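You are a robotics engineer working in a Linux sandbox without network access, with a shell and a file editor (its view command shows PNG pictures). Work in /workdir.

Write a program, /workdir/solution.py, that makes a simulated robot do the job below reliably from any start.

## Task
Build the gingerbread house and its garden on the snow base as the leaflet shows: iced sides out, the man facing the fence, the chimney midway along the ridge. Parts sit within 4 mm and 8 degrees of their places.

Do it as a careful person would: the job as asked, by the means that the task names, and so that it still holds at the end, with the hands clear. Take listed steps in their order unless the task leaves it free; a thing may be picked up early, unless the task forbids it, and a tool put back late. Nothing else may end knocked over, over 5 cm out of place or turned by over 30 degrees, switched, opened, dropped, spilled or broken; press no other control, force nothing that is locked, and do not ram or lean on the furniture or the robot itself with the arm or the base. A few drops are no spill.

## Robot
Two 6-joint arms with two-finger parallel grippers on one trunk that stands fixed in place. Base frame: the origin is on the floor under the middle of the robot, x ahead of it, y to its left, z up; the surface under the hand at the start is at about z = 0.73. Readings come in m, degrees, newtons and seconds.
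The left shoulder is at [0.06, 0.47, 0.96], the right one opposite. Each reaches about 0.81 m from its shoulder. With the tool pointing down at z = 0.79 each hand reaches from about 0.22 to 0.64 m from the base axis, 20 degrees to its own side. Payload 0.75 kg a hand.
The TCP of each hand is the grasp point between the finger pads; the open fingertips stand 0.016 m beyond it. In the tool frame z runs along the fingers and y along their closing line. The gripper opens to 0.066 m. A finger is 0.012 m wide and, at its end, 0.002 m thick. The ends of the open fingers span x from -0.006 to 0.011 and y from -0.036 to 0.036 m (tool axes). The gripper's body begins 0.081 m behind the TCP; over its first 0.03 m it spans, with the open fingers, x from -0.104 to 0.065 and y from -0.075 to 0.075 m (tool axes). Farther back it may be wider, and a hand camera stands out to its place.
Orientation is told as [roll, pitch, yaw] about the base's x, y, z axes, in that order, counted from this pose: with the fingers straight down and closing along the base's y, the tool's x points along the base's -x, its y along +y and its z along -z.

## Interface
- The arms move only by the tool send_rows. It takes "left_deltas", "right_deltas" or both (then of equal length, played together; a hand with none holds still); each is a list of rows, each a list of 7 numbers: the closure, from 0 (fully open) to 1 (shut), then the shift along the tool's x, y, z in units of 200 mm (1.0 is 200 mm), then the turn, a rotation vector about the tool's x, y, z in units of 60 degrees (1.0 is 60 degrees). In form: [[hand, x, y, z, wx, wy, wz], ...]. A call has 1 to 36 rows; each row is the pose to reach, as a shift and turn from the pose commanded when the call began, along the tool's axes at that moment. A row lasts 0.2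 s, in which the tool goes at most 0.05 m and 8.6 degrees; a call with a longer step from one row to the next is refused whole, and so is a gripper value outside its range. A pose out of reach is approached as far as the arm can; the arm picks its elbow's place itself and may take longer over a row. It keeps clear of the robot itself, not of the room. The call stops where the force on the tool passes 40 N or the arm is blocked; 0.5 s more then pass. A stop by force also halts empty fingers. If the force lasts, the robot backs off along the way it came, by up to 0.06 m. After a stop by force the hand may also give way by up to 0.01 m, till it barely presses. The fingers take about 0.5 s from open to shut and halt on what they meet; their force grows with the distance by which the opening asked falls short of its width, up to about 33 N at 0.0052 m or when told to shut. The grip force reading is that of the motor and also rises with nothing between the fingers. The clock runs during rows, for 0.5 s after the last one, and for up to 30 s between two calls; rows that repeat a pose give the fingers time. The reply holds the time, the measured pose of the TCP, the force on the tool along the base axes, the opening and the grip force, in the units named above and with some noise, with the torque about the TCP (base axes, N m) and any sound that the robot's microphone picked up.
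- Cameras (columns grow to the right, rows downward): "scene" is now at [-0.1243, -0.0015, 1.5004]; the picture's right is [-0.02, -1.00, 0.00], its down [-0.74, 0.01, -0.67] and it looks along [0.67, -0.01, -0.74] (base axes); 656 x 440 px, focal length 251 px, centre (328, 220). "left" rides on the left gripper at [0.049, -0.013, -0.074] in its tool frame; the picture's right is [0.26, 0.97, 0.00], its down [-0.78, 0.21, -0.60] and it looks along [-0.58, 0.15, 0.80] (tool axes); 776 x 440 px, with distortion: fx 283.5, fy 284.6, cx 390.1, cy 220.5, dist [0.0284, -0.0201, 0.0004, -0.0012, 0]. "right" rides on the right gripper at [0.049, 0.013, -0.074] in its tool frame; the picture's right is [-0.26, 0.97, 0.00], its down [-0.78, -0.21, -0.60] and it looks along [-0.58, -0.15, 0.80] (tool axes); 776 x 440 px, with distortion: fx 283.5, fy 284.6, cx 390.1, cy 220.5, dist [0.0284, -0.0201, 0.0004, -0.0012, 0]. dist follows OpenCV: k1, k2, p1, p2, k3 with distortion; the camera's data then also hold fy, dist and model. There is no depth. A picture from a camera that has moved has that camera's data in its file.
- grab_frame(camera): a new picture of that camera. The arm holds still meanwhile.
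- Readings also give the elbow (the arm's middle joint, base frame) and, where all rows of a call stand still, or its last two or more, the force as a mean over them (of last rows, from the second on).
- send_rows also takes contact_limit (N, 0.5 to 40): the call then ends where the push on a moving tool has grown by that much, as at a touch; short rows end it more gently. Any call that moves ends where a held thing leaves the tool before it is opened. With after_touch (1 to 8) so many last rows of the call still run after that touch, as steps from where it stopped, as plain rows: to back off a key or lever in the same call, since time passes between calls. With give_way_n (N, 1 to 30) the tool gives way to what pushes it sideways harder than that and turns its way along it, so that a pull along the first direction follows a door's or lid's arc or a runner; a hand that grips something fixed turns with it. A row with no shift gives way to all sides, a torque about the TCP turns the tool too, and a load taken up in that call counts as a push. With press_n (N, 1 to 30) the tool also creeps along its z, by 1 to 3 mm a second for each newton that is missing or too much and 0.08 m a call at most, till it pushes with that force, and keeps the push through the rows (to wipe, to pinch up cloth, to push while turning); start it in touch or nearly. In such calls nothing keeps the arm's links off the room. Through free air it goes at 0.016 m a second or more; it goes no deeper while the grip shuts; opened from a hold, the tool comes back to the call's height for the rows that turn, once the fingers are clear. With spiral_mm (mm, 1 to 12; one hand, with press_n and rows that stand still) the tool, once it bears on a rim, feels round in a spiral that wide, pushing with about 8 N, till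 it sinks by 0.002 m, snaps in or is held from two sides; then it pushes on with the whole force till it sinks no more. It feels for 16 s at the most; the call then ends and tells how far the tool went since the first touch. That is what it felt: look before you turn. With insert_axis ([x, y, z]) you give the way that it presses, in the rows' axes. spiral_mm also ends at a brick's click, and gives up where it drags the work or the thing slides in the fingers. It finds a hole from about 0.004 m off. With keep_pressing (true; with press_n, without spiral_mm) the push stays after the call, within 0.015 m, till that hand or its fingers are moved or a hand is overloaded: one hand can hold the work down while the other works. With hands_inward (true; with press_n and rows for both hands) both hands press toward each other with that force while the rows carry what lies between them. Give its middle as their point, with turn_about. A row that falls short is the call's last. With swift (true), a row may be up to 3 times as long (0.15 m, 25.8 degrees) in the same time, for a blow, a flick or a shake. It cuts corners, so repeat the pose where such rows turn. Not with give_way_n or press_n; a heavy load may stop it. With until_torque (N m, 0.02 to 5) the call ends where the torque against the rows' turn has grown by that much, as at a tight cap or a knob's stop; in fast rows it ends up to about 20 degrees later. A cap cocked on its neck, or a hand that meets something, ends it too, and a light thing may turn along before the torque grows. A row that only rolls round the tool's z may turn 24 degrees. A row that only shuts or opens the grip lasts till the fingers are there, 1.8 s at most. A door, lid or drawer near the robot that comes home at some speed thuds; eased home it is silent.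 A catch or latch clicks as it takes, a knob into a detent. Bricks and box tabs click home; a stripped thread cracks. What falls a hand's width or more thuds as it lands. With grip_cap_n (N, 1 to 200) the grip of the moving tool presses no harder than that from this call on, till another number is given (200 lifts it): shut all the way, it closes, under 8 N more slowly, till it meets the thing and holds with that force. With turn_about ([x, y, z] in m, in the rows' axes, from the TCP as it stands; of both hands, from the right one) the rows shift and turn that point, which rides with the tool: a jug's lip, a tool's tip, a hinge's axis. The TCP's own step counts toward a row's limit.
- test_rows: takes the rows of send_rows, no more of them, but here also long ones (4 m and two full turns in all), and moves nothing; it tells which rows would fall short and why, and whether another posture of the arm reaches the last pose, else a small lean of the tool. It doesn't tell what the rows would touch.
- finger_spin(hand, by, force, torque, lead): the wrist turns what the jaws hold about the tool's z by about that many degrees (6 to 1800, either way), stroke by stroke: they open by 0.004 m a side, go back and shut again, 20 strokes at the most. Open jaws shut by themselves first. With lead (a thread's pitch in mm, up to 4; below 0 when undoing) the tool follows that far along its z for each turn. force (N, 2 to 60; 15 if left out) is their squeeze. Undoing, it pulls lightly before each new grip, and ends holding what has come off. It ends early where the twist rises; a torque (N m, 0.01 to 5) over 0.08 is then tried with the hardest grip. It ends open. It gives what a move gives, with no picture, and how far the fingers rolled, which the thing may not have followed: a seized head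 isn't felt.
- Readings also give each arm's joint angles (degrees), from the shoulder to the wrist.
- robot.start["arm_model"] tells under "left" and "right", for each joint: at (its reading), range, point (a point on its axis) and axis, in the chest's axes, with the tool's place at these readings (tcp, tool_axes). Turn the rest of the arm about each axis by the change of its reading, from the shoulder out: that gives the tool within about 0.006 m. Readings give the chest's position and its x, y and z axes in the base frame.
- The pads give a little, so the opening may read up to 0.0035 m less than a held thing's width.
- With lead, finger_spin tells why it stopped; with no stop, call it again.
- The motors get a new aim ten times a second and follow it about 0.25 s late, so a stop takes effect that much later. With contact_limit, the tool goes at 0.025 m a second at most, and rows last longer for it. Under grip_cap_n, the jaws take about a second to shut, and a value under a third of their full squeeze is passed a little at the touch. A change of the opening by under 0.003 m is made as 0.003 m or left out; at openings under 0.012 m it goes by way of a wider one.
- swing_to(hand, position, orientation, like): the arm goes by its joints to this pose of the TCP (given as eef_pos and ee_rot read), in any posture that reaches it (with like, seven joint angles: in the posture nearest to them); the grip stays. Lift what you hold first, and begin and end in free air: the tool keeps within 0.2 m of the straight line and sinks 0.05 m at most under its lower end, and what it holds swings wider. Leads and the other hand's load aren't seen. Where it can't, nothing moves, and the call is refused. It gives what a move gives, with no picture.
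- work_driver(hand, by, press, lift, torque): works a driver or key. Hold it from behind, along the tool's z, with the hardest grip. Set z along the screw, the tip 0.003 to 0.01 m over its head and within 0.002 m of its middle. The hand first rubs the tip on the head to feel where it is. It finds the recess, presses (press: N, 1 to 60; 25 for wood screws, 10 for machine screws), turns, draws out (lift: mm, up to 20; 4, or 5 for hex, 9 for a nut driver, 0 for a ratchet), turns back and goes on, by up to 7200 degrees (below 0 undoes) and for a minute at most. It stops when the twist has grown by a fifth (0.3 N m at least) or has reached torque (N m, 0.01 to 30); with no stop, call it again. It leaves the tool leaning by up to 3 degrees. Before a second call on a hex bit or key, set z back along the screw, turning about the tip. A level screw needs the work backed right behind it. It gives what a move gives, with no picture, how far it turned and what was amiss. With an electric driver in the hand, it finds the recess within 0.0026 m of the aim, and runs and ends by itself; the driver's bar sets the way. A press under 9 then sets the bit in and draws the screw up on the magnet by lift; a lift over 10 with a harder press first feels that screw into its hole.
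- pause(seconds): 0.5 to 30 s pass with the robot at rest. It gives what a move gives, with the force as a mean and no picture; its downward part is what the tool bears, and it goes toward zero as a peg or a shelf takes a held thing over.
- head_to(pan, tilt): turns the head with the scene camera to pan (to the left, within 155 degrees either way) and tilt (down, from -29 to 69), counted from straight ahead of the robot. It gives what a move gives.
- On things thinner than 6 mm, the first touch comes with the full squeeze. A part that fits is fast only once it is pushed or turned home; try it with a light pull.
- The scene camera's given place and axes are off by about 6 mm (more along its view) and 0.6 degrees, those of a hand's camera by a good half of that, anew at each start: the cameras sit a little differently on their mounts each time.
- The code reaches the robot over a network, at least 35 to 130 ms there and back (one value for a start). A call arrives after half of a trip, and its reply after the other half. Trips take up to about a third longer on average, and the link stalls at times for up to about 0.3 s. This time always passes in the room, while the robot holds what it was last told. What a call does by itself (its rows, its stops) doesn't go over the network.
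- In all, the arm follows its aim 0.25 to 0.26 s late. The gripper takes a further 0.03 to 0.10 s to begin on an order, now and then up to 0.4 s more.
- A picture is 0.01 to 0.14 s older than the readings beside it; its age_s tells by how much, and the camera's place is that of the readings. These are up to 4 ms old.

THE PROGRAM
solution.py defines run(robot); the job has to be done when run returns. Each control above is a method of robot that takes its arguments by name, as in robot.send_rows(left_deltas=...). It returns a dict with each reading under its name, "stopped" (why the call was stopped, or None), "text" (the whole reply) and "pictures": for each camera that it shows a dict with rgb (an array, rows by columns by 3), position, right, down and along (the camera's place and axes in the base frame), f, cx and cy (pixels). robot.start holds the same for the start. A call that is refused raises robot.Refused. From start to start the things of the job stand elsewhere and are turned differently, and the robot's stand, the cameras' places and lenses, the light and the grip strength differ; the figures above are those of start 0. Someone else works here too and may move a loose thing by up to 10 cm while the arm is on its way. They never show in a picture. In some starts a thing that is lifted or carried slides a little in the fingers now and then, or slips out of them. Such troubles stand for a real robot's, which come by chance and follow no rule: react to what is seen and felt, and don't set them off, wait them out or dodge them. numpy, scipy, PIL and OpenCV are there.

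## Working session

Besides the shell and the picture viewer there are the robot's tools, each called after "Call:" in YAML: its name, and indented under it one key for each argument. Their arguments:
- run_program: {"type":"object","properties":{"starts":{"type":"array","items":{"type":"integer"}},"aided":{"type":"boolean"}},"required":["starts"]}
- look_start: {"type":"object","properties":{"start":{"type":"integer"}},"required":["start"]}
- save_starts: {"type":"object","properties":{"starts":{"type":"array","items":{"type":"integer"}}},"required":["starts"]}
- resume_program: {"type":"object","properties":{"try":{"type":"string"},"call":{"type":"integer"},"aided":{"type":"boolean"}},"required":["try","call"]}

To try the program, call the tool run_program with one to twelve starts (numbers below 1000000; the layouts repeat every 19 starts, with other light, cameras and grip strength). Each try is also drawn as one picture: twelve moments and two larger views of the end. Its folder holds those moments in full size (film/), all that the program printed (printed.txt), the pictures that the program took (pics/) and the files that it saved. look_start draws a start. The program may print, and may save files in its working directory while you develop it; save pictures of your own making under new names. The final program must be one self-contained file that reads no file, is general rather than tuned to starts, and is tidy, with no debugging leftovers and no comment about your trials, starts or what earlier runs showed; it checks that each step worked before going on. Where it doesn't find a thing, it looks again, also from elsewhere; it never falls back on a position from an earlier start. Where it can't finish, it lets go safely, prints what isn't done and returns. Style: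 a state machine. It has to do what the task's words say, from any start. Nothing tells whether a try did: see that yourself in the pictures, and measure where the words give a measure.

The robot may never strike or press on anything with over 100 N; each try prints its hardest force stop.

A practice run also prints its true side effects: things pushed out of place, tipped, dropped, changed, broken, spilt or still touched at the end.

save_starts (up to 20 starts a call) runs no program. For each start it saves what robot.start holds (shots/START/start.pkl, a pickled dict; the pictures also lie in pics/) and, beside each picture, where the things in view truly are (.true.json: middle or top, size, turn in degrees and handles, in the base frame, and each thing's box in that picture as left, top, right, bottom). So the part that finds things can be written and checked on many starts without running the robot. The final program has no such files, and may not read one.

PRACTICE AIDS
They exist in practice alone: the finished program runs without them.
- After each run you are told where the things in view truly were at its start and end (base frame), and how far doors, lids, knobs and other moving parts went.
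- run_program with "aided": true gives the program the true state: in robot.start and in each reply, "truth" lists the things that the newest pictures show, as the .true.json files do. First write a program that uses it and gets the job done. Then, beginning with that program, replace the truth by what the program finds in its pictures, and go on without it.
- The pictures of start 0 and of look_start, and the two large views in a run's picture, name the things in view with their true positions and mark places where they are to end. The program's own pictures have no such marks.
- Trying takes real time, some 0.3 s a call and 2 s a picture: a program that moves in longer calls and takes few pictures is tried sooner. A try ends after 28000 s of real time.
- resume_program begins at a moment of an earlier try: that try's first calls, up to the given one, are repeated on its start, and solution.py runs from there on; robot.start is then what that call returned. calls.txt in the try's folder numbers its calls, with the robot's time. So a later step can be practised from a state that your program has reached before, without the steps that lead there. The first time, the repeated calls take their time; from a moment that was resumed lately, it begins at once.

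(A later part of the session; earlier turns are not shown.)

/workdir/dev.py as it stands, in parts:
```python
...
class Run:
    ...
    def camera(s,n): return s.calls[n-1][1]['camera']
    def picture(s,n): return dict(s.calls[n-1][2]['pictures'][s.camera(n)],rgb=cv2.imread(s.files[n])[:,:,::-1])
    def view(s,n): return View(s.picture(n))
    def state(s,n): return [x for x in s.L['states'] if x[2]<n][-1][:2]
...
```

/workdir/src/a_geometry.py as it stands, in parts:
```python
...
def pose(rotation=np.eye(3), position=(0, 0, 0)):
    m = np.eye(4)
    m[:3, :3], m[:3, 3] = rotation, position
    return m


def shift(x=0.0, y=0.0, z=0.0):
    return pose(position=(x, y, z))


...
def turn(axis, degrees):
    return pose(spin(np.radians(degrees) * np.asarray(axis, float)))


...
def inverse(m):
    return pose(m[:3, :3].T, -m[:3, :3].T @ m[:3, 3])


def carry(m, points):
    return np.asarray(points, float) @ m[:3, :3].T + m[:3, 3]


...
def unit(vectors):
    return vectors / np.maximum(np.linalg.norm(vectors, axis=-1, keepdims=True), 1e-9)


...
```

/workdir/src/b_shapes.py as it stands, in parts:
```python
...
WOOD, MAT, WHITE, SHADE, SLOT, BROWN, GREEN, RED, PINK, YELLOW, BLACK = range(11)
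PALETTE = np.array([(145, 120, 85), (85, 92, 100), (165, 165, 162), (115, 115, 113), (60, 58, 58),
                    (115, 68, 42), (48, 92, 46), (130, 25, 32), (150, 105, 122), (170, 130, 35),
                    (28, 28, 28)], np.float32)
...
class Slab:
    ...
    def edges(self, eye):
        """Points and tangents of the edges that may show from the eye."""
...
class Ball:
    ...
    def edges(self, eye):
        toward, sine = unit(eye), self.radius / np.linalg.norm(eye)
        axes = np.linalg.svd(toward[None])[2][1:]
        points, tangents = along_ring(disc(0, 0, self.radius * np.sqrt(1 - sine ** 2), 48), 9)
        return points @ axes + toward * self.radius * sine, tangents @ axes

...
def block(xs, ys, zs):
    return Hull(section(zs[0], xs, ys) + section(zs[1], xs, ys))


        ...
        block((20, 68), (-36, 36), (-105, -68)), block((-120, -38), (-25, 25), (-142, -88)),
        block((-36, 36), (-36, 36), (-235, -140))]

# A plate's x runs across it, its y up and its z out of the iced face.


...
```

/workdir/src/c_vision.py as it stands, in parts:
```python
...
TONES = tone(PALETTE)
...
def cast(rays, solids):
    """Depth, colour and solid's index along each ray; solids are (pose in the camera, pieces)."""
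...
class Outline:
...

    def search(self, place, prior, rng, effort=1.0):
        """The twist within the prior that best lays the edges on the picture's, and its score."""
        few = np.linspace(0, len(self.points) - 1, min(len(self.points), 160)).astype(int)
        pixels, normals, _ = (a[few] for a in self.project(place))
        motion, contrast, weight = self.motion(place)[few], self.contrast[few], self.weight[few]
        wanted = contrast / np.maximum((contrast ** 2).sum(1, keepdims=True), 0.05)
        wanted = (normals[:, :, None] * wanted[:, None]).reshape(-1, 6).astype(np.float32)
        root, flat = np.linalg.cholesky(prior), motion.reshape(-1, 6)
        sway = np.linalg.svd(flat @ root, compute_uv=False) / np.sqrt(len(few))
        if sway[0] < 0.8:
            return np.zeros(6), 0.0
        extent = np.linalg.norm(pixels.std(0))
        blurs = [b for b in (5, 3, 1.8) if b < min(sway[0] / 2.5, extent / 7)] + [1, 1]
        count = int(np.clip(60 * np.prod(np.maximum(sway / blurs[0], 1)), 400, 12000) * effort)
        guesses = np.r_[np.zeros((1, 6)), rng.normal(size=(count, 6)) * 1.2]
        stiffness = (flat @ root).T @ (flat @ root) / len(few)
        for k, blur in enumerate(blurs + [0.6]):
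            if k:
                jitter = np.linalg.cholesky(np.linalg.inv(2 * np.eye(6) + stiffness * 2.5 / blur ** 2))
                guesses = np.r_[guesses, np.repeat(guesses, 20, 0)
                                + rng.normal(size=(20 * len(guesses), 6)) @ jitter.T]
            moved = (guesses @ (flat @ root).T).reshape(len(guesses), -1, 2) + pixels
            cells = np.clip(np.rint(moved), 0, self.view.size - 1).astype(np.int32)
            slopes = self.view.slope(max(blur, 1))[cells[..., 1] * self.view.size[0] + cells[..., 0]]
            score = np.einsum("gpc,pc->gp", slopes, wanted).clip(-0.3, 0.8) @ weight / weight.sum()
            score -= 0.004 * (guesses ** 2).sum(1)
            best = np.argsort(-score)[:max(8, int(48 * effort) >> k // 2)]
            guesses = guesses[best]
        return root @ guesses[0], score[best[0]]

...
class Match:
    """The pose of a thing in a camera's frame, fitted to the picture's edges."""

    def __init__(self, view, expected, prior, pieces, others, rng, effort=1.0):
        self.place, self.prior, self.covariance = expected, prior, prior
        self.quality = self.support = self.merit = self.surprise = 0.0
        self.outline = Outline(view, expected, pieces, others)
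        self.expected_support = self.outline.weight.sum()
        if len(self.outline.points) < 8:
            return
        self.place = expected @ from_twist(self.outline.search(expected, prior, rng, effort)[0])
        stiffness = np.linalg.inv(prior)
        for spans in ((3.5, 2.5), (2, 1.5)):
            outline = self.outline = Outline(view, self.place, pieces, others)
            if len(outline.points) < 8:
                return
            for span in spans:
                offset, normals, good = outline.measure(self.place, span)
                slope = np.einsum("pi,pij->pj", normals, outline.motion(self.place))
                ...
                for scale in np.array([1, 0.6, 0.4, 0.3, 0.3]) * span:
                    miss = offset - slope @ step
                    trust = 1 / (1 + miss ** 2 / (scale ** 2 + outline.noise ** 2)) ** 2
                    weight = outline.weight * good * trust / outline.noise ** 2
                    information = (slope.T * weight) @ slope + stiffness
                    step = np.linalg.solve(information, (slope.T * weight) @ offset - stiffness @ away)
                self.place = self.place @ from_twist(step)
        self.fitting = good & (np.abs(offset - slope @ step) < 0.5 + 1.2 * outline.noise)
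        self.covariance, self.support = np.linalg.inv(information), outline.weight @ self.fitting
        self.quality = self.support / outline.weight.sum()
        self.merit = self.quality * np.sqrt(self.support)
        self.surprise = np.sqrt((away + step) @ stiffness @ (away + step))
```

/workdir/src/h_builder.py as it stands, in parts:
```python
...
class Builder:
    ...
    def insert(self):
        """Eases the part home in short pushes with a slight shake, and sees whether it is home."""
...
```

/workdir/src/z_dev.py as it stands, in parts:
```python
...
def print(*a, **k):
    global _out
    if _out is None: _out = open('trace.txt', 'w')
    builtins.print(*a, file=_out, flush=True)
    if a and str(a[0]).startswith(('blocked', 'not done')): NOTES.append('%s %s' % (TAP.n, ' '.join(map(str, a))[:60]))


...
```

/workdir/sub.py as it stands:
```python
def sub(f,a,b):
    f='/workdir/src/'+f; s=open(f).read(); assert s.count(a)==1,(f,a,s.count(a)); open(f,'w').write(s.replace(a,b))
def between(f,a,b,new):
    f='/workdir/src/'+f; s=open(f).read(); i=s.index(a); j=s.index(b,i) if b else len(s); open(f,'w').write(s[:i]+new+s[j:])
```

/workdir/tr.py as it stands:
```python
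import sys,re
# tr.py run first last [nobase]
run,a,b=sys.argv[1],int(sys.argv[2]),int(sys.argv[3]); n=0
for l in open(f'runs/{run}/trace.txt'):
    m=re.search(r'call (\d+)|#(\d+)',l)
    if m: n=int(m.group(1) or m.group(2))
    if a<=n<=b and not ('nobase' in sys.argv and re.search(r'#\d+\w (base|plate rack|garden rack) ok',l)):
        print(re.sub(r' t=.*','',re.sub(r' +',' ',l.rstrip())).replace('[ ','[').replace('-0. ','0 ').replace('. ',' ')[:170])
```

```bash
cd /workdir && python3 tr.py 013_start4 296 330 | cut -c1-140; python3 -c "
from dev import *
R=Run('013_start4')
for n in range(300,312):
    c=R.calls[n-1]; print(n,c[0],len(c[1].get('right_deltas',[])),c[2].get('right_eef_pos'),c[2].get('right_contact_force'),[(t['name'][:8],t['centre']) for t in c[2].get('truth',[]) if 'loll' in t['name'] or 'man' in t['name']])
print(R.calls[300][2]['truth'][0])"
```

```text
 #296r base ok q0.95 s30/33 z0.8 [0.1 -0.3 0.3 -0.1 0.1 0 ]
 #296r roof ok q0.58 s45/77 z1.6 [0.6 -0.4 -0.1 -0.1 -0.1 -0.3]
 #296r roof ok q0.62 s51/85 z1.3 [0.2 0.2 -0.2 0.1 0.2 0 ]
 #296r chimney ok q0.96 s74/75 z2.7 [-1 0.2 -0.3 0.3 1 1.1]
 RESULT chimney True jams 1 [2.4 0.6] [1.6 1.8 0.2] true [-1.5 -0.3 1.5 0 0 ]
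CHOOSE [chimney] call 296
CHOOSE [left forked tree half] call 296
CHOOSE [left forked tree half] call 296
CHOOSE [left forked tree half] call 296
 grasp [-2.3 32.3 0 89.9 -3.9 -3.9] 0.0
POST [right forked tree half] call 296
 #300l base ok q0.91 s137/152 z1.1 [-0.8 -0.3 0.9 0.1 0.2 0.2]
APPROACH [right forked tree half] call 300
 #301r garden rack ok q0.82 s112/145 z2.3 [0.7 -2.7 -0.8 -0.3 0.2 0 ]
 #301r forked tree ok q0.65 s13/21 z1.9 [-0.4 0.2 -0.2 -1.6 1.5 0.6]
 #303r garden rack ok q0.71 s96/136 z0.8 [-0.1 -0.1 0.2 0 0 0.1]
 #303r forked tree ok q0.60 s13/25 z0.6 [0.1 0 -0.1 0 0.1 0.1]
GRIP [right forked tree half] call 303
 #308r forked tree ok q0.73 s15/20 z3.1 [2.8 -6.5 0.5 0 -1.2 -5.2]
 held [-2.9 -0.4 -5 -0.1 5.4 -1.1] 5.9
BRING [right forked tree half] call 308
 #310l base ok q0.92 s128/150 z1.2 [4 5.7 0 0 0 0.8]
 #310l forked tree ok q0.93 s11/13 z2.6 [8.8 -2.2 -0.9 2.2 1.5 29.6]
 #311r base ok q0.96 s75/78 z2.6 [0.3 1.4 -0.3 -0.6 0.3 0.1]
 #311r forked tree ok q0.95 s34/36 z2.6 [0.9 -1.2 -0.4 -1 -1 -0.4]
 held [-10 -0.1 -10.5 -1.2 -23.3 -0.6] 5.5
ALIGN [right forked tree half] call 311
 #313l base ok q0.92 s127/138 z0.9 [0.1 -0.3 -0.1 0 0 -0.1]
 #313l forked tree ok q0.78 s10/12 z1.2 [-0.6 -0.9 -0.5 0 0.2 -0.1]
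 #314r base ok q0.92 s107/115 z1.4 [-0.1 0.5 -0.5 0.1 0.1 0.1]
 #314r forked tree ok q0.87 s31/35 z1.0 [0 -0.4 0 -0.2 0 -0.4]
 seat #315 [0.9 12.9 0.4 4.5 -0.2 0.6] [7.3, 5.2, -2.4]
 seat #316 [1.1 15 -0.5 4.8 -0.4 0.8] [6.4, 2.7, -1.7]
 seat #317 [-0.1 10.5 0.8 4.8 0.3 0.7] [-5.7, -3.2, 0.9]
 held [-9.8 0 -11.4 -1 -22.6 -0.6] 5.7
INSERT [right forked tree half] call 317
 seat #317 [-0.1 10.5 0.8 4.8 0.3 0.7] [-5.7, -3.2, 0.9]
 seat #318 [-0.2 2.7 0.5 4.6 0.1 0.7] [4.1, 2.6, 1.0]
 seat #319 [-0.3 2.5 0.1 4.7 0 0.7] [-0.9, -0.1, 1.6]
 seat #320 [0.9 1.3 0.2 4.8 0 0.6] [-6.4, -2.8, 1.6]
 #321l base ok q0.90 s122/136 z0.2 [0.1 0 0 0 0 0 ]
 #321l forked tree ok q0.82 s7/9 z0.4 [0.2 0 0.1 0 0.1 0.1]
 #322r base ok q0.86 s108/121 z1.0 [-0.3 -0.4 0.2 -0.1 0.1 0.1]
 #322r forked tree ok q0.82 s25/30 z1.5 [-0.5 0.2 -0.1 0 0.1 -0.4]
 seat #322 [0.8 1.4 -0.1 4.8 0 0.5]
 held [-9.4 0 -11.2 -1 -22.4 -0.5] 5.5
RELEASE [right forked tree half] call 322
INSPECT [right forked tree half] call 324
 #325l base ok q0.91 s123/136 z0.5 [0 0.1 0 0 -0.1 0 ]
 #325l forked tree ok q0.83 s15/18 z0.7 [0.5 -0.1 0.2 -0.3 1.3 -0.2]
 #326r base ok q0.93 s141/153 z1.1 [0.3 0.4 -0.3 0.1 0 -0.1]
 #326r forked tree ok q0.89 s27/30 z1.8 [-0.2 0.1 0 0.1 -1.1 0.4]
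 RESULT right forked tree half True jams 1 [0.4 0.3] [0.3 -0.2 0 ] true [0.6 0.3 0 0 0 ]
CHOOSE [right forked tree half] call 326
 grasp [-0.9 67.4 0 89.8 -7.9 -7.9] 0.1
POST [right pointed tree half] call 326
 #328l base ok q0.92 s125/136 z0.6 [0 0.2 0.1 0.1 0 0 ]
 #328l forked tree ok q0.85 s15/18 z0.8 [0.2 0.1 0.1 0.1 0.1 0 ]
APPROACH [right pointed tree half] call 328
 #329r garden rack ok q0.65 s97/138 z2.1 [11.9 0.6 -0.6 -0.2 0 0.8]
 #329r pointed tree ok q0.76 s13/16 z1.2 [-1 0.3 -0.4 -0.6 0 1.2]
300 grab_frame 0 None None [('gingerbr', [0.613, -0.225, 0.771]), ('red loll', [0.68, -0.317, 0.772])]
301 grab_frame 0 None None [('gingerbr', [0.613, -0.225, 0.771]), ('red loll', [0.68, -0.317, 0.772])]
302 send_rows 2 [0.4831, -0.2385, 0.8285] [-3.8, -1.1, 0.9] [('gingerbr', [0.613, -0.225, 0.771]), ('red loll', [0.68, -0.317, 0.772])]
303 grab_frame 0 None None [('gingerbr', [0.613, -0.225, 0.771]), ('red loll', [0.68, -0.317, 0.772])]
304 send_rows 8 [0.4839, -0.2342, 0.7861] [-0.8, -0.1, 2.0] [('gingerbr', [0.613, -0.225, 0.771]), ('red loll', [0.68, -0.317, 0.772])]
305 send_rows 2 [0.4827, -0.2332, 0.781] [0.5, 0.6, 2.2] [('gingerbr', [0.613, -0.225, 0.771]), ('red loll', [0.68, -0.317, 0.772])]
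306 send_rows 1 [0.4831, -0.2338, 0.7801] [0.0, 0.0, 4.8] [('gingerbr', [0.613, -0.225, 0.771]), ('red loll', [0.68, -0.317, 0.772])]
307 send_rows 6 [0.4825, -0.234, 0.8009] [1.8, -0.1, -2.9] [('gingerbr', [0.613, -0.225, 0.771]), ('red loll', [0.68, -0.317, 0.772])]
308 grab_frame 0 None None [('gingerbr', [0.613, -0.225, 0.771]), ('red loll', [0.68, -0.317, 0.772])]
309 send_rows 10 [0.5058, -0.0842, 0.8206] [-6.2, -5.8, -0.7] [('gingerbr', [0.623, -0.221, 0.771]), ('red loll', [0.692, -0.312, 0.772])]
310 grab_frame 0 None None [('gingerbr', [0.623, -0.221, 0.771]), ('red loll', [0.692, -0.312, 0.772])]
311 grab_frame 0 None None [('gingerbr', [0.623, -0.221, 0.771]), ('red loll', [0.692, -0.312, 0.772])]
{'name': 'snow base', 'centre': [0.465, 0.011, 0.746], 'size': [0.276, 0.224, 0.016], 'yaw': -44.0, 'tilt': 0, 'foot_top_z': [0.738, 0.754]}
```

```bash
cd /workdir && grep -l "left the tool" runs/*/calls.txt runs/*/printed.txt runs/*/trace.txt 2>/dev/null; python3 tr.py 013_start8 286 304 | cut -c1-140; python3 -c "
from dev import *
for name in ['012_start%d'%s for s in (2,4,5,7,8,18)]:
    R=Run(name); print(name,len(R.calls),[(i+1,R.state(i+1),c[2].get('stopped') and c[2]['stopped'][25:60]) for i,c in enumerate(R.calls) if c[2].get('stopped') or 'thud' in c[2].get('text','')])
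R=Run('013_start8')
for n in range(296,304):
    c=R.calls[n-1]; print(n,c[0],len(c[1].get('right_deltas',[])),c[2].get('right_eef_pos'),c[2].get('right_opening'),[(t['centre'],t['yaw'],t['tilt']) for t in c[2].get('truth',[]) if 'fork' in t['name']])
"
```

```text
runs/012_start8/printed.txt
runs/013_start8/printed.txt
runs/013_start8/trace.txt
 #286r base ok q0.75 s94/126 z2.3 [-0.5 1.3 1.8 0 -0.3 0 ]
 base [440 -2.2 757.1 0.2 -0.3 -43.3] [array([-1.2, -0.2, 0.1, 1.6, -1.3, -0.5]), array([-1.9, -0.6, -0.2, 3.8, 3.4, -0.7])] [([0.442, 0.001
CHOOSE [left forked tree half] call 288
 grasp [-2.3 32.3 0 89.9 -3.9 -3.9] 0.0
POST [left forked tree half] call 288
 #291l base ok q0.48 s58/127 z1.8 [2 -1.9 -1.2 -0.3 -0.1 0 ]
APPROACH [left forked tree half] call 291
 #292r garden rack ok q0.65 s86/153 z3.9 [2.8 -4.9 -0.6 -0.6 -0.5 -0.2]
 #292r forked tree ok q0.68 s15/22 z1.9 [-0.3 0.2 -0.6 -1.5 1.7 0.7]
 #294r garden rack ok q0.67 s104/161 z1.4 [0.5 -0.5 0.1 0 0 0 ]
 #294r forked tree ok q0.56 s14/27 z0.6 [0 0 -0.1 0.1 0.2 0.1]
GRIP [left forked tree half] call 294
 #299r forked tree ok q0.82 s18/20 z1.6 [1.5 -0.2 0 -0.7 -0.5 1 ]
 held [-2.4 0 0.5 0.7 -1.2 -0.5] 5.8
BRING [left forked tree half] call 299
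 STOP 300 stopped in row 10 (right hand): the held thing left the tool; the commanded pose is now the measured one
 TEXT 300 heard: thud
DROPPED [left forked tree half] call 300
 #302r base ok q0.92 s98/117 z2.1 [-2.5 0.9 1.5 0 0.5 -0.2]
CHOOSE [left forked tree half] call 304
 grasp [-2.3 32.3 0 89.9 -3.9 -3.9] 0.0
POST [left forked tree half] call 304
012_start2 399 [(398, ('finish', 'left lollipop'), 'and): the arm was blocked; the comm')]
012_start4 87 []
012_start5 378 []
012_start7 380 []
012_start8 205 [(204, ('bring', 'right roof panel'), 'and): the held thing left the tool;')]
012_start18 390 [(259, ('release', 'chimney'), None)]
296 send_rows 2 [0.4327, -0.2268, 0.7804] 0.0221 [([0.433, -0.238, 0.771], -90.0, 0), ([0.433, -0.328, 0.771], -90.0, 0)]
297 send_rows 1 [0.4321, -0.2274, 0.7787] 0.0058 [([0.433, -0.238, 0.771], -89.0, 1), ([0.433, -0.328, 0.771], -90.0, 0)]
298 send_rows 6 [0.4319, -0.2273, 0.7992] 0.0058 [([0.433, -0.238, 0.791], -89.0, 1), ([0.433, -0.328, 0.771], -90.0, 0)]
299 grab_frame 0 None None [([0.433, -0.238, 0.791], -89.0, 1), ([0.433, -0.328, 0.771], -90.0, 0)]
300 send_rows 32 [0.4387, -0.1836, 0.924] 0.0 [([0.433, -0.228, 0.771], -90.0, 0), ([0.433, -0.328, 0.771], -90.0, 0)]
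301 send_rows 1 [0.4388, -0.1833, 0.924] 0.0657 [([0.433, -0.228, 0.771], -90.0, 0), ([0.433, -0.328, 0.771], -90.0, 0)]
302 grab_frame 0 None None [([0.433, -0.228, 0.771], -90.0, 0), ([0.433, -0.328, 0.771], -90.0, 0)]
303 head_to 0 [0.4388, -0.1833, 0.9239] 0.0657 [([0.433, -0.228, 0.771], -90.0, 0), ([0.433, -0.328, 0.771], -90.0, 0)]
```

```bash
cd /workdir && python3 tr.py 013_start4 372 389 nobase | cut -c1-130;  python3 -c "
from dev import *
for name,rng in (('013_start4',range(378,390)),('013_start4',range(474,484))):
  R=Run(name)
  for n in rng:
    c=R.calls[n-1]; tr=c[2].get('truth',[]); b=[t for t in tr if 'base' in t['name']]; 
    if not b or c[0]!='send_rows': continue
    B=shift(*np.array(b[0]['centre'])*1000+(0,0,8))@turn(Z,b[0]['yaw'])
    print(n,R.state(n)[0],c[2].get('right_opening'),c[2].get('right_contact_force'),[(carry(inverse(B),np.array(t['centre'])*1000).round(1),t['tilt']) for t in tr if 'loll' in t['name']])
"
```

```text
 #374l lollipop NO q0.61 s4/7 z1.2 [-1 -1.2 0.1 0 0 0 ]
 #375r lollipop ok q0.74 s33/44 z0.5 [0 0 -0.1 0.2 0 0.2]
 held [-0.2 0 -0.8 0 0.3 0.3] 19.9
ALIGN [left lollipop] call 375
 #377l lollipop NO q0.70 s3/6 z1.6 [-1.2 -1.3 1.1 0 0.1 0 ]
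 #378r lollipop ok q0.74 s29/38 z0.2 [0 0 0 0.1 0 0.1]
 seat #379 [1.4 0.9 16.7 0.2 0.2 -0.4] [-2.0, -3.9, 0.9]
 seat #380 [2 1.4 15.1 0.1 -0.2 -0.1] [0.7, 1.2, 1.3]
 seat #381 [0.6 -0.1 12.1 -0.2 0.1 0 ] [3.0, 4.6, -2.6]
 held [-0.2 0 -0.8 0 0.4 0.3] 19.9
INSERT [left lollipop] call 381
 seat #381 [0.6 -0.1 12.1 -0.2 0.1 0 ] [3.0, 4.6, -2.6]
 seat #382 [-0.4 -2 2.7 -0.2 -0.1 0.3] [-1.8, -5.7, 1.2]
 seat #383 [-0.6 -0.2 0.2 0.2 -0.3 0.1] [-3.0, -7.5, 3.1]
 #384l lollipop NO q0.48 s1/3 z1.2 [-0.5 -0.8 0.4 0.2 -0.1 0 ]
 #385r lollipop ok q0.67 s22/33 z0.9 [0.1 0 -0.1 0.3 -0.2 0 ]
 seat #385 [-0.6 0.1 0.2 0.6 -0.6 0.2]
 held [-0.3 0.1 -0.8 0.1 0.8 0.3] 19.9
RELEASE [left lollipop] call 385
INSPECT [left lollipop] call 387
 #388l lollipop ok q0.58 s6/10 z2.6 [-2 -4.5 0.6 5.6 -2.2 0 ]
 #389r lollipop ok q0.74 s20/26 z1.4 [-0.4 0.1 -0.5 0.5 0 0.2]
 RESULT left lollipop False jams 1 [5 6.5] [-1.1 -4.8 0.2] true [-2.2 -4.6 0.5 0 8 ]
CHOOSE [left lollipop] call 389
 grasp [-2.6 -4.6 9.3 -66.7 115.6 31.1] 1.2
POST [left lollipop] call 389
379 align 0.0199 [-2.0, -3.9, 0.9] [(array([-108. ,   68.9,   40. ]), 1)]
380 align 0.0199 [0.7, 1.2, 1.3] [(array([-108. ,   68.9,   38. ]), 1)]
381 align 0.0199 [3.0, 4.6, -2.6] [(array([-108.7,   68.2,   35. ]), 0)]
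382 insert 0.0199 [-1.8, -5.7, 1.2] [(array([-108.8,   66.8,   26. ]), 4)]
383 insert 0.0199 [-3.0, -7.5, 3.1] [(array([-109.4,   67.5,   23. ]), 3)]
386 release 0.0359 [0.0, -1.0, 0.8] [(array([-110.2,   65.4,   23. ]), 8)]
387 release 0.0359 [3.6, 6.7, -3.3] [(array([-110.2,   65.4,   23. ]), 8)]
474 insert 0.0205 [-1.1, -1.0, 4.2] [(array([106.4,  69.2,  35. ]), 2)]
475 insert 0.0205 [-0.6, 0.1, 0.7] [(array([107.8,  69.1,  26. ]), 3)]
476 insert 0.0205 [-5.3, -5.2, 0.7] [(array([106.4,  69.2,  25. ]), 3)]
477 insert 0.0205 [-2.7, -1.6, 0.3] [(array([107.2,  69.8,  25. ]), 2)]
480 release 0.0355 [-4.5, -3.9, 0.1] [(array([106.3,  66.3,  23. ]), 8)]
481 release 0.0355 [7.3, 5.5, -1.1] [(array([106.3,  66.3,  23. ]), 8)]
```

```bash
cd /workdir && python3 tr.py 013_start8 244 266 nobase | grep -v gable | cut -c1-130; python3 -c "
from dev import *
for name,rng in (('013_start8',range(246,266)),('013_start4',range(205,219))):
  R=Run(name)
  for n in rng:
    c=R.calls[n-1]; tr=c[2].get('truth',[]); b=[t for t in tr if 'base' in t['name']]; 
    if not b or c[0]!='send_rows': continue
    B=shift(*np.array(b[0]['centre'])*1000+(0,0,8))@turn(Z,b[0]['yaw'])
    print(n,R.state(n)[0],c[2].get('left_opening'),c[2].get('left_contact_force'),[(carry(inverse(B),np.array(t['centre'])*1000).round(1),t['tilt']) for t in tr if 'roof' in t['name']])
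"
```

```text
 #246l roof ok q0.73 s20/33 z1.7 [0.2 -0.1 -1.9 3.3 -0.2 0.3]
 held [0.7 -0.1 1.9 3.3 0.6 -0.2] 6.0
BRING [right roof panel] call 246
 #248r roof ok q0.73 s159/223 z5.9 [-1.3 -5.4 3.5 -2.2 0.6 -0.4]
 #249l roof ok q0.74 s20/28 z0.5 [-1.2 -0.4 -0.5 0.8 0.1 -1.9]
 held [0.1 -0.6 -2.4 3 -1.9 0.4] 5.8
ALIGN [right roof panel] call 249
 #251r roof ok q0.75 s149/203 z2.3 [1.2 0.3 0.4 -0.8 0 1.9]
 #252l roof ok q0.81 s16/20 z1.2 [0 -0.1 -0.2 0.4 -0.1 -0.1]
 seat #253 [1.1 1.7 11.2 0.1 0 0.5] [-3.4, 1.8, 0.1]
 seat #254 [-0.9 1 11.8 0.2 -0.1 -0.2] [-4.4, 2.2, 0.3]
 seat #255 [0.9 1.2 12.9 -0.3 -0.1 0.1] [0.0, 0.4, 1.1]
 held [0.1 -0.6 -1.9 2.8 0.2 0.2] 5.8
INSERT [right roof panel] call 255
 seat #255 [0.9 1.2 12.9 -0.3 -0.1 0.1] [0.0, 0.4, 1.1]
 seat #256 [-0.2 -0.6 3.5 0.1 0.3 0 ] [-0.1, -1.0, 1.2]
 seat #257 [-1.4 -0.5 0.1 0.2 0.2 0 ] [5.3, -3.9, -2.4]
 #258r roof ok q0.78 s139/174 z2.1 [0 0 0.6 -0.7 0.1 0.1]
 #259l roof ok q0.82 s8/8 z1.0 [8.2 -1.8 -0.5 0.9 -0.5 8.4]
 seat #259 [5.9 -0.7 -0.7 0.1 -0.2 8.6]
 held [2.7 -0.6 -4.2 3.2 8.8 -0.5] 5.8
RELEASE [right roof panel] call 259
INSPECT [right roof panel] call 261
 #262r roof NO q0.08 s13/160 z2.8 [-2.6 -0.6 0.5 2.1 -4.8 0.7]
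 #263l roof ok q0.44 s15/20 z3.3 [-0.6 -0.7 2.3 -6.7 0 0 ]
 RESULT right roof panel False jams 1 [3.2 6.8] [2.8 -0.9 1.1] true [31.6 -5.5 -42.6 0 16 ]
CHOOSE [right roof panel] call 263
 grasp [3.7 96 0 0 -127.3 127.3] 0.0
POST [right roof panel] call 263
APPROACH [right roof panel] call 265
 #266l base NO q0.00 s0/4 z0.0 [0 0 0 0 0 0.]
 #266l roof ok q0.54 s12/21 z4.0 [0.2 0 3.8 -1.6 0.2 -0.1]
247 bring 0.0058 [0.1, -0.6, 0.8] [(array([ 63.4,  31.7, 107. ]), 42), (array([-34.6,  35.5,  87. ]), 45)]
250 align 0.0058 [4.1, -4.1, -1.9] [(array([ 53.6,  35.3, 101. ]), 40), (array([-34.6,  35.5,  87. ]), 45)]
253 align 0.0058 [-3.4, 1.8, 0.1] [(array([52.6, 35.4, 99. ]), 40), (array([-34.6,  35.5,  87. ]), 45)]
254 align 0.0058 [-4.4, 2.2, 0.3] [(array([53.5, 33.4, 99. ]), 40), (array([-34.6,  35.5,  87. ]), 45)]
255 align 0.0058 [0.0, 0.4, 1.1] [(array([ 54.6,  35.3, 100. ]), 41), (array([-34.6,  35.5,  87. ]), 45)]
256 insert 0.0058 [-0.1, -1.0, 1.2] [(array([48.5, 33.7, 92. ]), 40), (array([-34.6,  35.5,  87. ]), 45)]
257 insert 0.0058 [5.3, -3.9, -2.4] [(array([46.4, 32.8, 91. ]), 40), (array([-37.7,  34.7,  87. ]), 45)]
260 release 0.0129 [-0.9, 1.0, 0.2] [(array([44.5, 34. , 91. ]), 37), (array([-37.6,  35.7,  87. ]), 45)]
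261 release 0.0129 [3.8, -2.9, -1.8] [(array([66.2, 29.5, 45. ]), 16), (array([-37.6,  35.7,  87. ]), 45)]
264 post 0.0219 [3.2, -1.1, -2.0] [(array([66.2, 29.5, 45. ]), 16), (array([-37.6,  35.7,  87. ]), 45)]
205 align 0.0059 [0.6, 0.4, 0.0] [(array([-34.9,  36.2,  87. ]), 45), (array([ 51.2,  35.7, 104. ]), 40)]
208 align 0.0059 [5.7, -2.5, -1.8] [(array([-34.9,  36.2,  87. ]), 45), (array([ 49.2,  36.6, 101. ]), 40)]
209 align 0.0059 [5.1, -2.3, -1.7] [(array([-34.9,  36.2,  87. ]), 45), (array([ 49.2,  36.6, 102. ]), 40)]
210 align 0.0059 [4.8, -2.8, -1.9] [(array([-34.9,  36.2,  87. ]), 45), (array([ 48.2,  36.6, 101. ]), 40)]
211 insert 0.0059 [4.5, -1.7, -1.0] [(array([-34.9,  36.2,  87. ]), 45), (array([44.2, 35.4, 99. ]), 40)]
212 insert 0.0059 [-2.4, 1.5, 1.5] [(array([-34.9,  35.2,  87. ]), 45), (array([39.3, 34.1, 91. ]), 40)]
215 release 0.0127 [-0.3, -0.2, 1.1] [(array([-35.9,  35.2,  87. ]), 45), (array([38.3, 34. , 89. ]), 40)]
216 release 0.0129 [5.4, -2.0, -1.7] [(array([-35.9,  35.2,  87. ]), 45), (array([39.3, 34.1, 90. ]), 38)]
```

```bash
cd /workdir && python3 tr.py 013_start8 228 259 | grep -vE "seat|held" | cut -c1-110; python3 show.py 013_start8 251,252 1 2
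```

```text
INSPECT [left roof panel] call 228
 #229r base ok q0.98 s90/91 z0.5 [0 -0.2 0.1 0 0 0 ]
 #229r back gable ok q0.83 s14/17 z0.6 [0.2 0 -0.1 0 -0.2 -0.1]
 #229r front gable ok q0.92 s85/90 z3.0 [-0.5 -1.4 -0.2 -0.2 -1.1 1.1]
 #229r roof ok q0.69 s13/18 z1.2 [-0.1 -0.4 1 -1.3 0.8 1.3]
 #230l base ok q0.89 s35/40 z1.6 [0.5 0.5 -0.3 -0.2 -0.1 0.2]
 #230l back gable ok q0.89 s79/88 z1.1 [-0.1 0.2 -0.4 -0.4 -0.3 0.1]
 #230l front gable ok q0.53 s14/27 z0.6 [-0.3 0.1 0 0 -0.1 0.2]
 #230l roof ok q0.87 s23/28 z2.3 [0.7 0.8 0.7 0.3 -0.6 0.4]
 RESULT left roof panel True jams 1 [2.4 1.9] [0.5 -2 1.3] true [0 0.5 -0.6 0 45 ]
CHOOSE [left roof panel] call 230
 grasp [3.7 96 0 0 -127.3 127.3] 0.0
POST [right roof panel] call 230
blocked: no clear way
BACK_OFF [right roof panel] call 231
CHOOSE [right roof panel] call 235
 grasp [3.7 96 0 0 -127.3 127.3] 0.0
POST [right roof panel] call 235
 #238r base ok q0.89 s96/104 z1.2 [0.8 1.5 0.6 0 0.1 -0.4]
 #238r back gable ok q0.82 s32/40 z1.2 [0 -0.1 0 0.3 0.1 0.1]
 #238r front gable ok q0.57 s7/12 z0.7 [-0.1 0 0.2 0 0.1 0 ]
APPROACH [right roof panel] call 238
 #239l plate rack ok q0.62 s183/306 z2.0 [-1.2 0.1 -0.4 0.4 -0.3 0 ]
 #239l roof ok q0.73 s22/37 z1.0 [-0.2 0.1 -0.4 -0.9 -0.5 0.3]
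 #241l plate rack ok q0.59 s164/282 z1.0 [-0.3 0.2 0 0 -0.1 -0.1]
 #241l roof ok q0.91 s35/43 z1.0 [-0.2 0.2 0 -0.4 0.1 0.4]
GRIP [right roof panel] call 241
 #246l roof ok q0.73 s20/33 z1.7 [0.2 -0.1 -1.9 3.3 -0.2 0.3]
BRING [right roof panel] call 246
 #248r base ok q0.92 s90/99 z0.8 [0.1 0 0.1 0.1 0.1 0 ]
 #248r back gable NO q0.00 s0/2 z0.0 [0 0 0 0 0 0.]
 #248r front gable NO q0.56 s4/8 z0.4 [0 -0.1 0 0 -0.1 0 ]
 #248r roof ok q0.73 s159/223 z5.9 [-1.3 -5.4 3.5 -2.2 0.6 -0.4]
 #249l base ok q0.64 s13/23 z2.3 [6.9 -1.7 -1.4 -0.1 -0.4 0.3]
 #249l back gable NO q0.00 s0/3 z0.0 [0 0 0 0 0 0.]
 #249l front gable ok q0.58 s10/15 z1.9 [-0.1 0.1 -1.3 -1 0 -0.1]
 #249l roof ok q0.74 s20/28 z0.5 [-1.2 -0.4 -0.5 0.8 0.1 -1.9]
ALIGN [right roof panel] call 249
 #251r base ok q0.92 s87/96 z1.1 [-5.6 0.7 0.1 0.1 0.1 -0.4]
 #251r back gable NO q1.00 s2/2 z0.4 [0.1 0 0 0 0 0 ]
 #251r front gable ok q0.72 s6/8 z0.8 [0 0 -0.3 -0.3 0 0 ]
 #251r roof ok q0.75 s149/203 z2.3 [1.2 0.3 0.4 -0.8 0 1.9]
 #252l base ok q0.72 s18/32 z2.3 [7.3 -0.7 0.8 0.2 -0.2 0.7]
 #252l back gable NO q0.00 s0/1 z0.0 [0 0 0 0 0 0.]
 #252l front gable NO q0.46 s3/11 z1.1 [-0.2 0.2 -0.1 -0.4 -0.4 0 ]
 #252l roof ok q0.81 s16/20 z1.2 [0 -0.1 -0.2 0.4 -0.1 -0.1]
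INSERT [right roof panel] call 255
 #258r base ok q0.90 s86/120 z1.4 [-7.4 1.2 0 0 0.1 -0.7]
 #258r back gable NO q0.16 s0/3 z0.4 [0 0 -0.1 0 -0.1 0 ]
 #258r front gable NO q0.28 s2/7 z0.6 [-0.2 0.1 0.1 0.1 -0.1 0.1]
 #258r roof ok q0.78 s139/174 z2.1 [0 0 0.6 -0.7 0.1 0.1]
 #259l base ok q0.72 s17/22 z2.1 [8 1.3 0.7 0.1 -0.1 0.6]
 #259l back gable NO q0.00 s0/0 z0.0 [0 0 0 0 0 0.]
 #259l front gable NO q0.10 s1/4 z0.3 [0 0.1 -0.4 0 -0.1 0 ]
 #259l roof ok q0.82 s8/8 z1.0 [8.2 -1.8 -0.5 0.9 -0.5 8.4]
RELEASE [right roof panel] call 259
```

View /workdir/tmp/m.png

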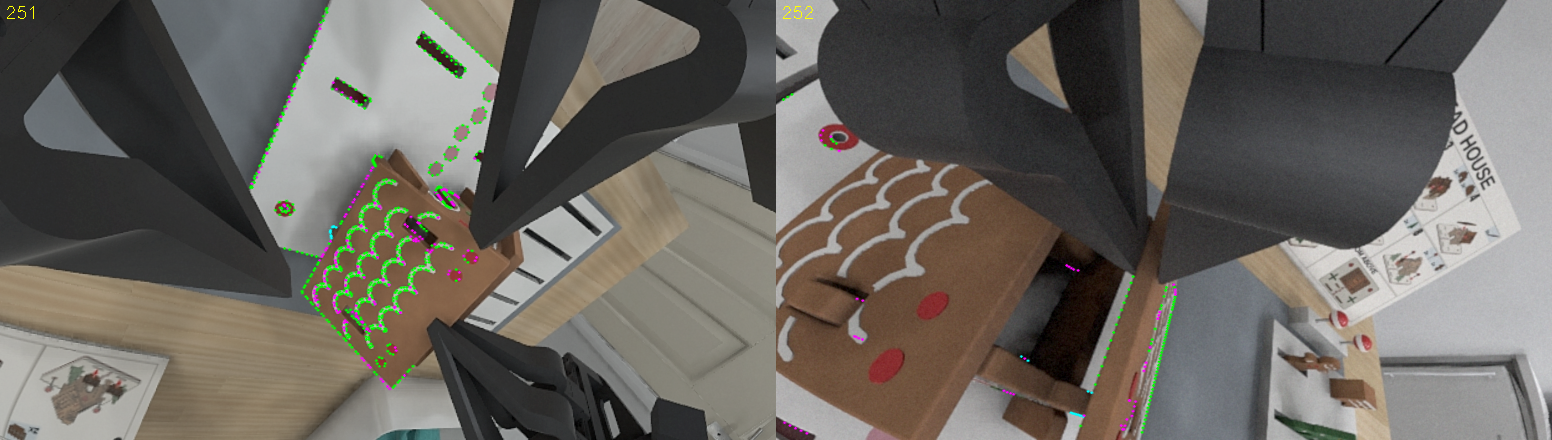

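```bash
cd /workdir && cat exp/v5.py | head -30; python3 exp/v5.py >/dev/null 2>&1; ls -la tmp/*.png | tail -3; ls shots | tr '\n' ' '
```

```text
import sys; sys.path.insert(0,'.')
from dev import *
ims=[]
for s in range(19):
    S=pickle.load(open(f'shots/{s}/start.pkl','rb')); v=View(S['pictures']['right']); dx={1:50,3:50,4:50,13:-50,17:-50,7:-100,15:-100}.get(s,0)
    v2=View(S['pictures']['scene'])
    W=shift(630+dx,-260,750)@turn(Z,-90)
    a=rectify(v,inverse(v.stated)@W,(-140,140,-110,110),0.9)
    a=(255*(a/255.)**0.8).astype(np.uint8); cv2.putText(a,str(s),(3,16),0,0.6,(255,255,0),2); ims.append(a)
save('a.png',tile(ims,5))
-rw-r--r-- 1 agent agent 1024402 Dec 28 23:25 tmp/m.png
-rw-r--r-- 1 agent agent 2000570 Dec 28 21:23 tmp/m1.png
-rw-r--r-- 1 agent agent 2371985 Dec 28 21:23 tmp/m2.png
0 1 10 11 12 13 14 15 16 17 18 2 3 4 5 6 7 8 9 
```

View /workdir/tmp/a.png

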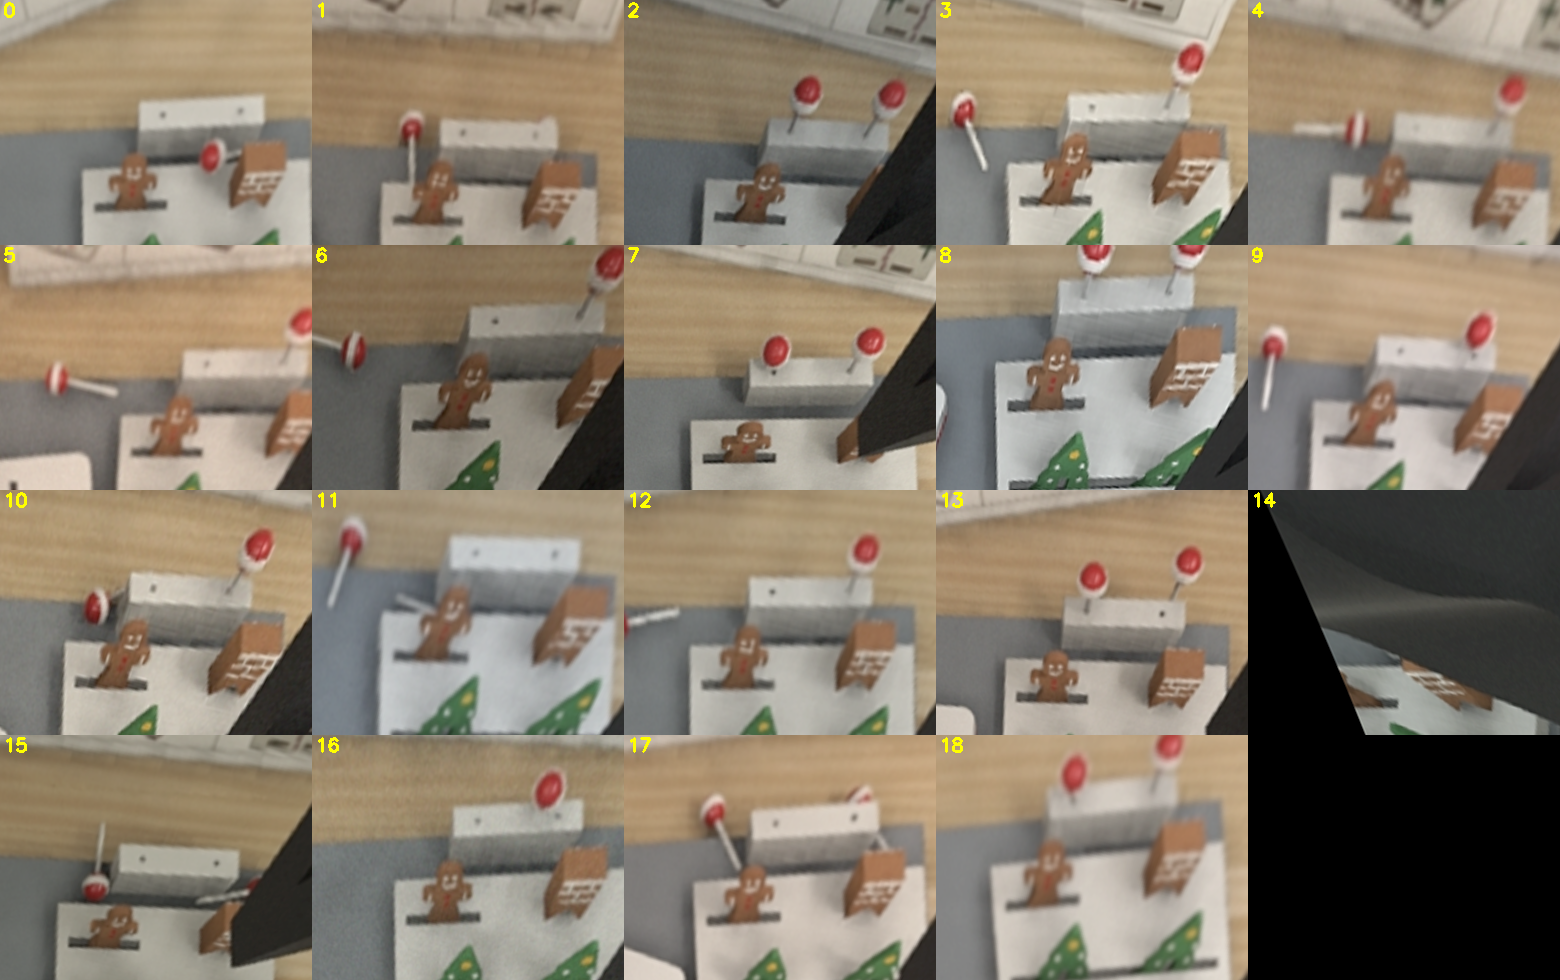

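```bash
cd /workdir && cat > tmp/ed1.py <<'EOF'
import sys; sys.path.insert(0,'/workdir')
from sub import *
# ---- shapes
sub('b_shapes.py','''        block((-36, 36), (-36, 36), (-235, -140))]
''','''        block((-36, 36), (-36, 36), (-235, -140))]
ARM = [block((-32, 32), (-32, 32), (-200, 20)), block((-28, 28), (-54, 54), (-330, -190))]
PLATFORM = [block((-100, 180), (-600, 600), (700, 836))]
''')
# ---- vision
sub('c_vision.py','''    """The pose of a thing in a camera's frame, fitted to the picture's edges."""

    def __init__(self, view, expected, prior, pieces, others, rng, effort=1.0):
        self.place, self.prior, self.covariance = expected, prior, prior
        self.quality = self.support = self.merit = self.surprise = 0.0
''','''    """The pose of a thing in a camera's frame, fitted to the picture's edges.

    Its evidence is above zero where the picture speaks for the thing's being there, and below
    zero where it speaks against it.
    """

    def __init__(self, view, expected, prior, pieces, others, rng):
        self.place, self.prior, self.covariance = expected, prior, prior
        self.quality = self.evidence = self.surprise = 0.0
''')
sub('c_vision.py','prior, rng, effort)[0])','prior, rng))')
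sub('c_vision.py','def search(self, place, prior, rng, effort=1.0):','def search(self, place, prior, rng):')
sub('c_vision.py',"on the picture's, and its score.","on the picture's.")
sub('c_vision.py','return np.zeros(6), 0.0','return np.zeros(6)')
sub('c_vision.py','400, 12000) * effort)','400, 12000))')
sub('c_vision.py','''            best = np.argsort(-score)[:max(8, int(48 * effort) >> k // 2)]
            guesses = guesses[best]
        return root @ guesses[0], score[best[0]]''','''            guesses = guesses[np.argsort(-score)[:48 >> k // 2]]
        return root @ guesses[0]''')
between('c_vision.py','        self.covariance, self.support =',None,'''        self.covariance, extent = np.linalg.inv(information), outline.weight.sum()
        self.quality = outline.weight @ self.fitting / extent
        self.surprise = np.sqrt((away + step) @ stiffness @ (away + step))
        freedom = np.linalg.slogdet(prior @ information)[1]
        self.evidence = 3 * extent / (1 + extent / 50) * (self.quality - 0.35) - self.surprise ** 2 / 2 - freedom / 4

    def settled(self):
        """Whether a wider search could not do better."""
        return self.expected_support < 3 or self.quality > 0.72 and self.surprise < 3


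class Clues:
    """Where a picture shows colours that the known things don't account for."""

    def __init__(self, view, camera, solids):
        self.view, self.camera = view, camera
        pixels = np.stack(np.meshgrid(*(np.arange(1, size, 3) for size in view.size)), -1)
        depth, colour, _ = cast(view.rays(pixels.reshape(-1, 2)), solids)
        self.depth, colour = (cv2.resize(a.reshape(pixels.shape[:2]).astype(np.float32), view.size.tolist(),
                                         interpolation=cv2.INTER_NEAREST) for a in (depth, colour))
        colour, tones = colour.astype(int), cv2.GaussianBlur(view.tones, (0, 0), 0.7)
        neutral = np.isin(colour, (WHITE, MAT, WOOD)) & np.isfinite(self.depth)
        tones -= np.median((tones - TONES[colour])[neutral], axis=0) if neutral.any() else 0
        misfit = np.minimum(np.linalg.norm((tones - TONES[:, None, None]) * np.float32((0.6, 1, 1)), axis=-1), 0.7)
        misfit[WHITE] = misfit[[WHITE, SHADE]].min(0)
        near = [cv2.dilate(np.uint8(colour == k), np.ones((7, 7))) > 0 for k in range(len(PALETTE))]
        self.gain = np.clip(np.where(near, misfit, np.inf).min(0) - misfit, -0.2, 0.25)
        self.gain[:, near[BLACK] | np.isinf(self.depth)] = 0

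    def blobs(self, colour, least):
        """The area (mm^2) and middle in the room of each stray patch of a colour."""
        mask = cv2.morphologyEx(np.uint8(self.gain[colour] > 0.1), cv2.MORPH_OPEN, np.ones((3, 3)))
        count, labels = cv2.connectedComponents(cv2.dilate(mask, np.ones((9, 9))))
        found = []
        for label in range(1, count):
            rows, columns = np.nonzero((labels == label) & (mask > 0))
            ray, depth = self.view.rays(np.c_[columns, rows].mean(0)[None])[0], np.median(self.depth[rows, columns])
            area = len(rows) * (depth / self.view.focal[0]) ** 2 / np.linalg.norm(ray)
            found.append((area, carry(self.camera, ray * (depth - 10))))
        return [blob for blob in found if blob[0] > least]

    def score(self, points, colours, blur):
        """How much better than the known things coloured points explain the picture."""
        seen = carry(inverse(self.camera), points)
        column, row = np.moveaxis(np.clip(self.view.pixels(seen) + 0.5, 0, self.view.size - 1).astype(int), -1, 0)
        gain = np.array([cv2.blur(layer, (blur, blur)) for layer in self.gain])
        gain[:, [0, -1]] = gain[:, :, [0, -1]] = 0
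        return (gain[colours, row, column] * (seen[..., 2] < self.depth[row, column] + 6)).mean(-1)


class Sketch:
    """What a shape shows from every side, as coloured points; it finds the shape in any pose."""

    def __init__(self, pieces, middle, radius):
        k = np.arange(150)
        height = (2 * k + 1) / len(k) - 1
        self.sides = np.c_[np.sqrt(1 - height ** 2)[:, None] * np.c_[np.cos(2.4 * k), np.sin(2.4 * k)], height]
        grid = np.mgrid[-1:1:70j, -1:1:70j].reshape(2, -1).T * radius
        points, colours, areas = [], [], []
        for side in self.sides:
            eye = middle + 2000 * side
            rays = grid @ np.linalg.svd(side[None])[2][1:] - 2000 * side
            depth, colour, _ = cast(rays, [(shift(*-eye), pieces)])
            hits = np.flatnonzero(np.isfinite(depth))
            areas.append(len(hits) * (radius / 35) ** 2)
            hits = hits[np.linspace(0, len(hits) - 1, 130).astype(int)]
            points.append(eye + rays[hits] * depth[hits, None])
            colours.append(colour[hits])
        self.points, self.colours, self.areas = np.array(points), np.array(colours), np.array(areas)
        self.colour = np.bincount(self.colours[self.colours != WHITE]).argmax()
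        self.anchor = self.points[self.colours == self.colour].mean(0)
        self.points -= self.anchor
        self.radius = radius

    def score(self, clues, floor, turns, places, blur):
        total = 0
        for clue in clues:
            side = (np.einsum("ni,nij->nj", clue.camera[:3, 3] - places, turns) @ self.sides.T).argmax(1)
            points = self.points[side] @ turns.transpose(0, 2, 1) + places[:, None]
            sunk = np.clip(floor(points) - points[..., 2] - 2, 0, 8).mean(1)
            total += (clue.score(points, self.colours[side], blur) - sunk / 20) * self.areas[side]
        return total

    def guesses(self, clues, floor, near, rng, count=12000):
        """The likeliest distinct poses in the room, for a shape whose colour was seen near a point."""
        turns = Rotation.random(count, random_state=rng)
        level = turns.as_quat() * np.where(rng.random((count, 1)) < 0.5, (0.1, 0.1, 1, 1), (1, 1, 0.1, 0.1))
        turns = np.r_[turns.as_matrix()[::2], Rotation.from_quat(level).as_matrix()[1::2]]
        places = near + np.outer(rng.uniform(-10, 70, count) * rng.random(count), unit(clues[0].camera[:3, 3] - near))
        places += rng.normal(size=(count, 3)) * self.radius / 12
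        best = np.argsort(-self.score(clues, floor, turns, places, 9))[:50]
        turns, places = turns[best], places[best]
        for size, blur in ((1, 7), (1, 5), (0.7, 5), (0.7, 3), (0.5, 3), (0.5, 3), (0.3, 1), (0.2, 1), (0.15, 1)):
            steps = rng.normal(size=(len(turns), 60, 6)) * size * (rng.random((len(turns), 60, 6)) < 0.6)
            steps[:, 0] = 0
            tried = Rotation.from_rotvec(steps[..., 3:].reshape(-1, 3) * 0.2).as_matrix() @ np.repeat(turns, 60, 0)
            moved = (places[:, None] + steps[..., :3] * 5).reshape(-1, 3)
            scores = self.score(clues, floor, tried, moved, blur)
            best = scores.reshape(-1, 60).argmax(1) + 60 * np.arange(len(turns))
            turns, places = tried[best], moved[best]
        found = []
        for k in np.argsort(-scores[best]):
            guess = pose(turns[k], places[k]) @ shift(*-self.anchor)
            if all(np.abs(guess - other)[:3, 2:].dot((30, 1)).max() > 8 for other in found):
                found.append(guess)
        return found[:5]

''')
EOF
python3 tmp/ed1.py
```

```text
(no output)
```

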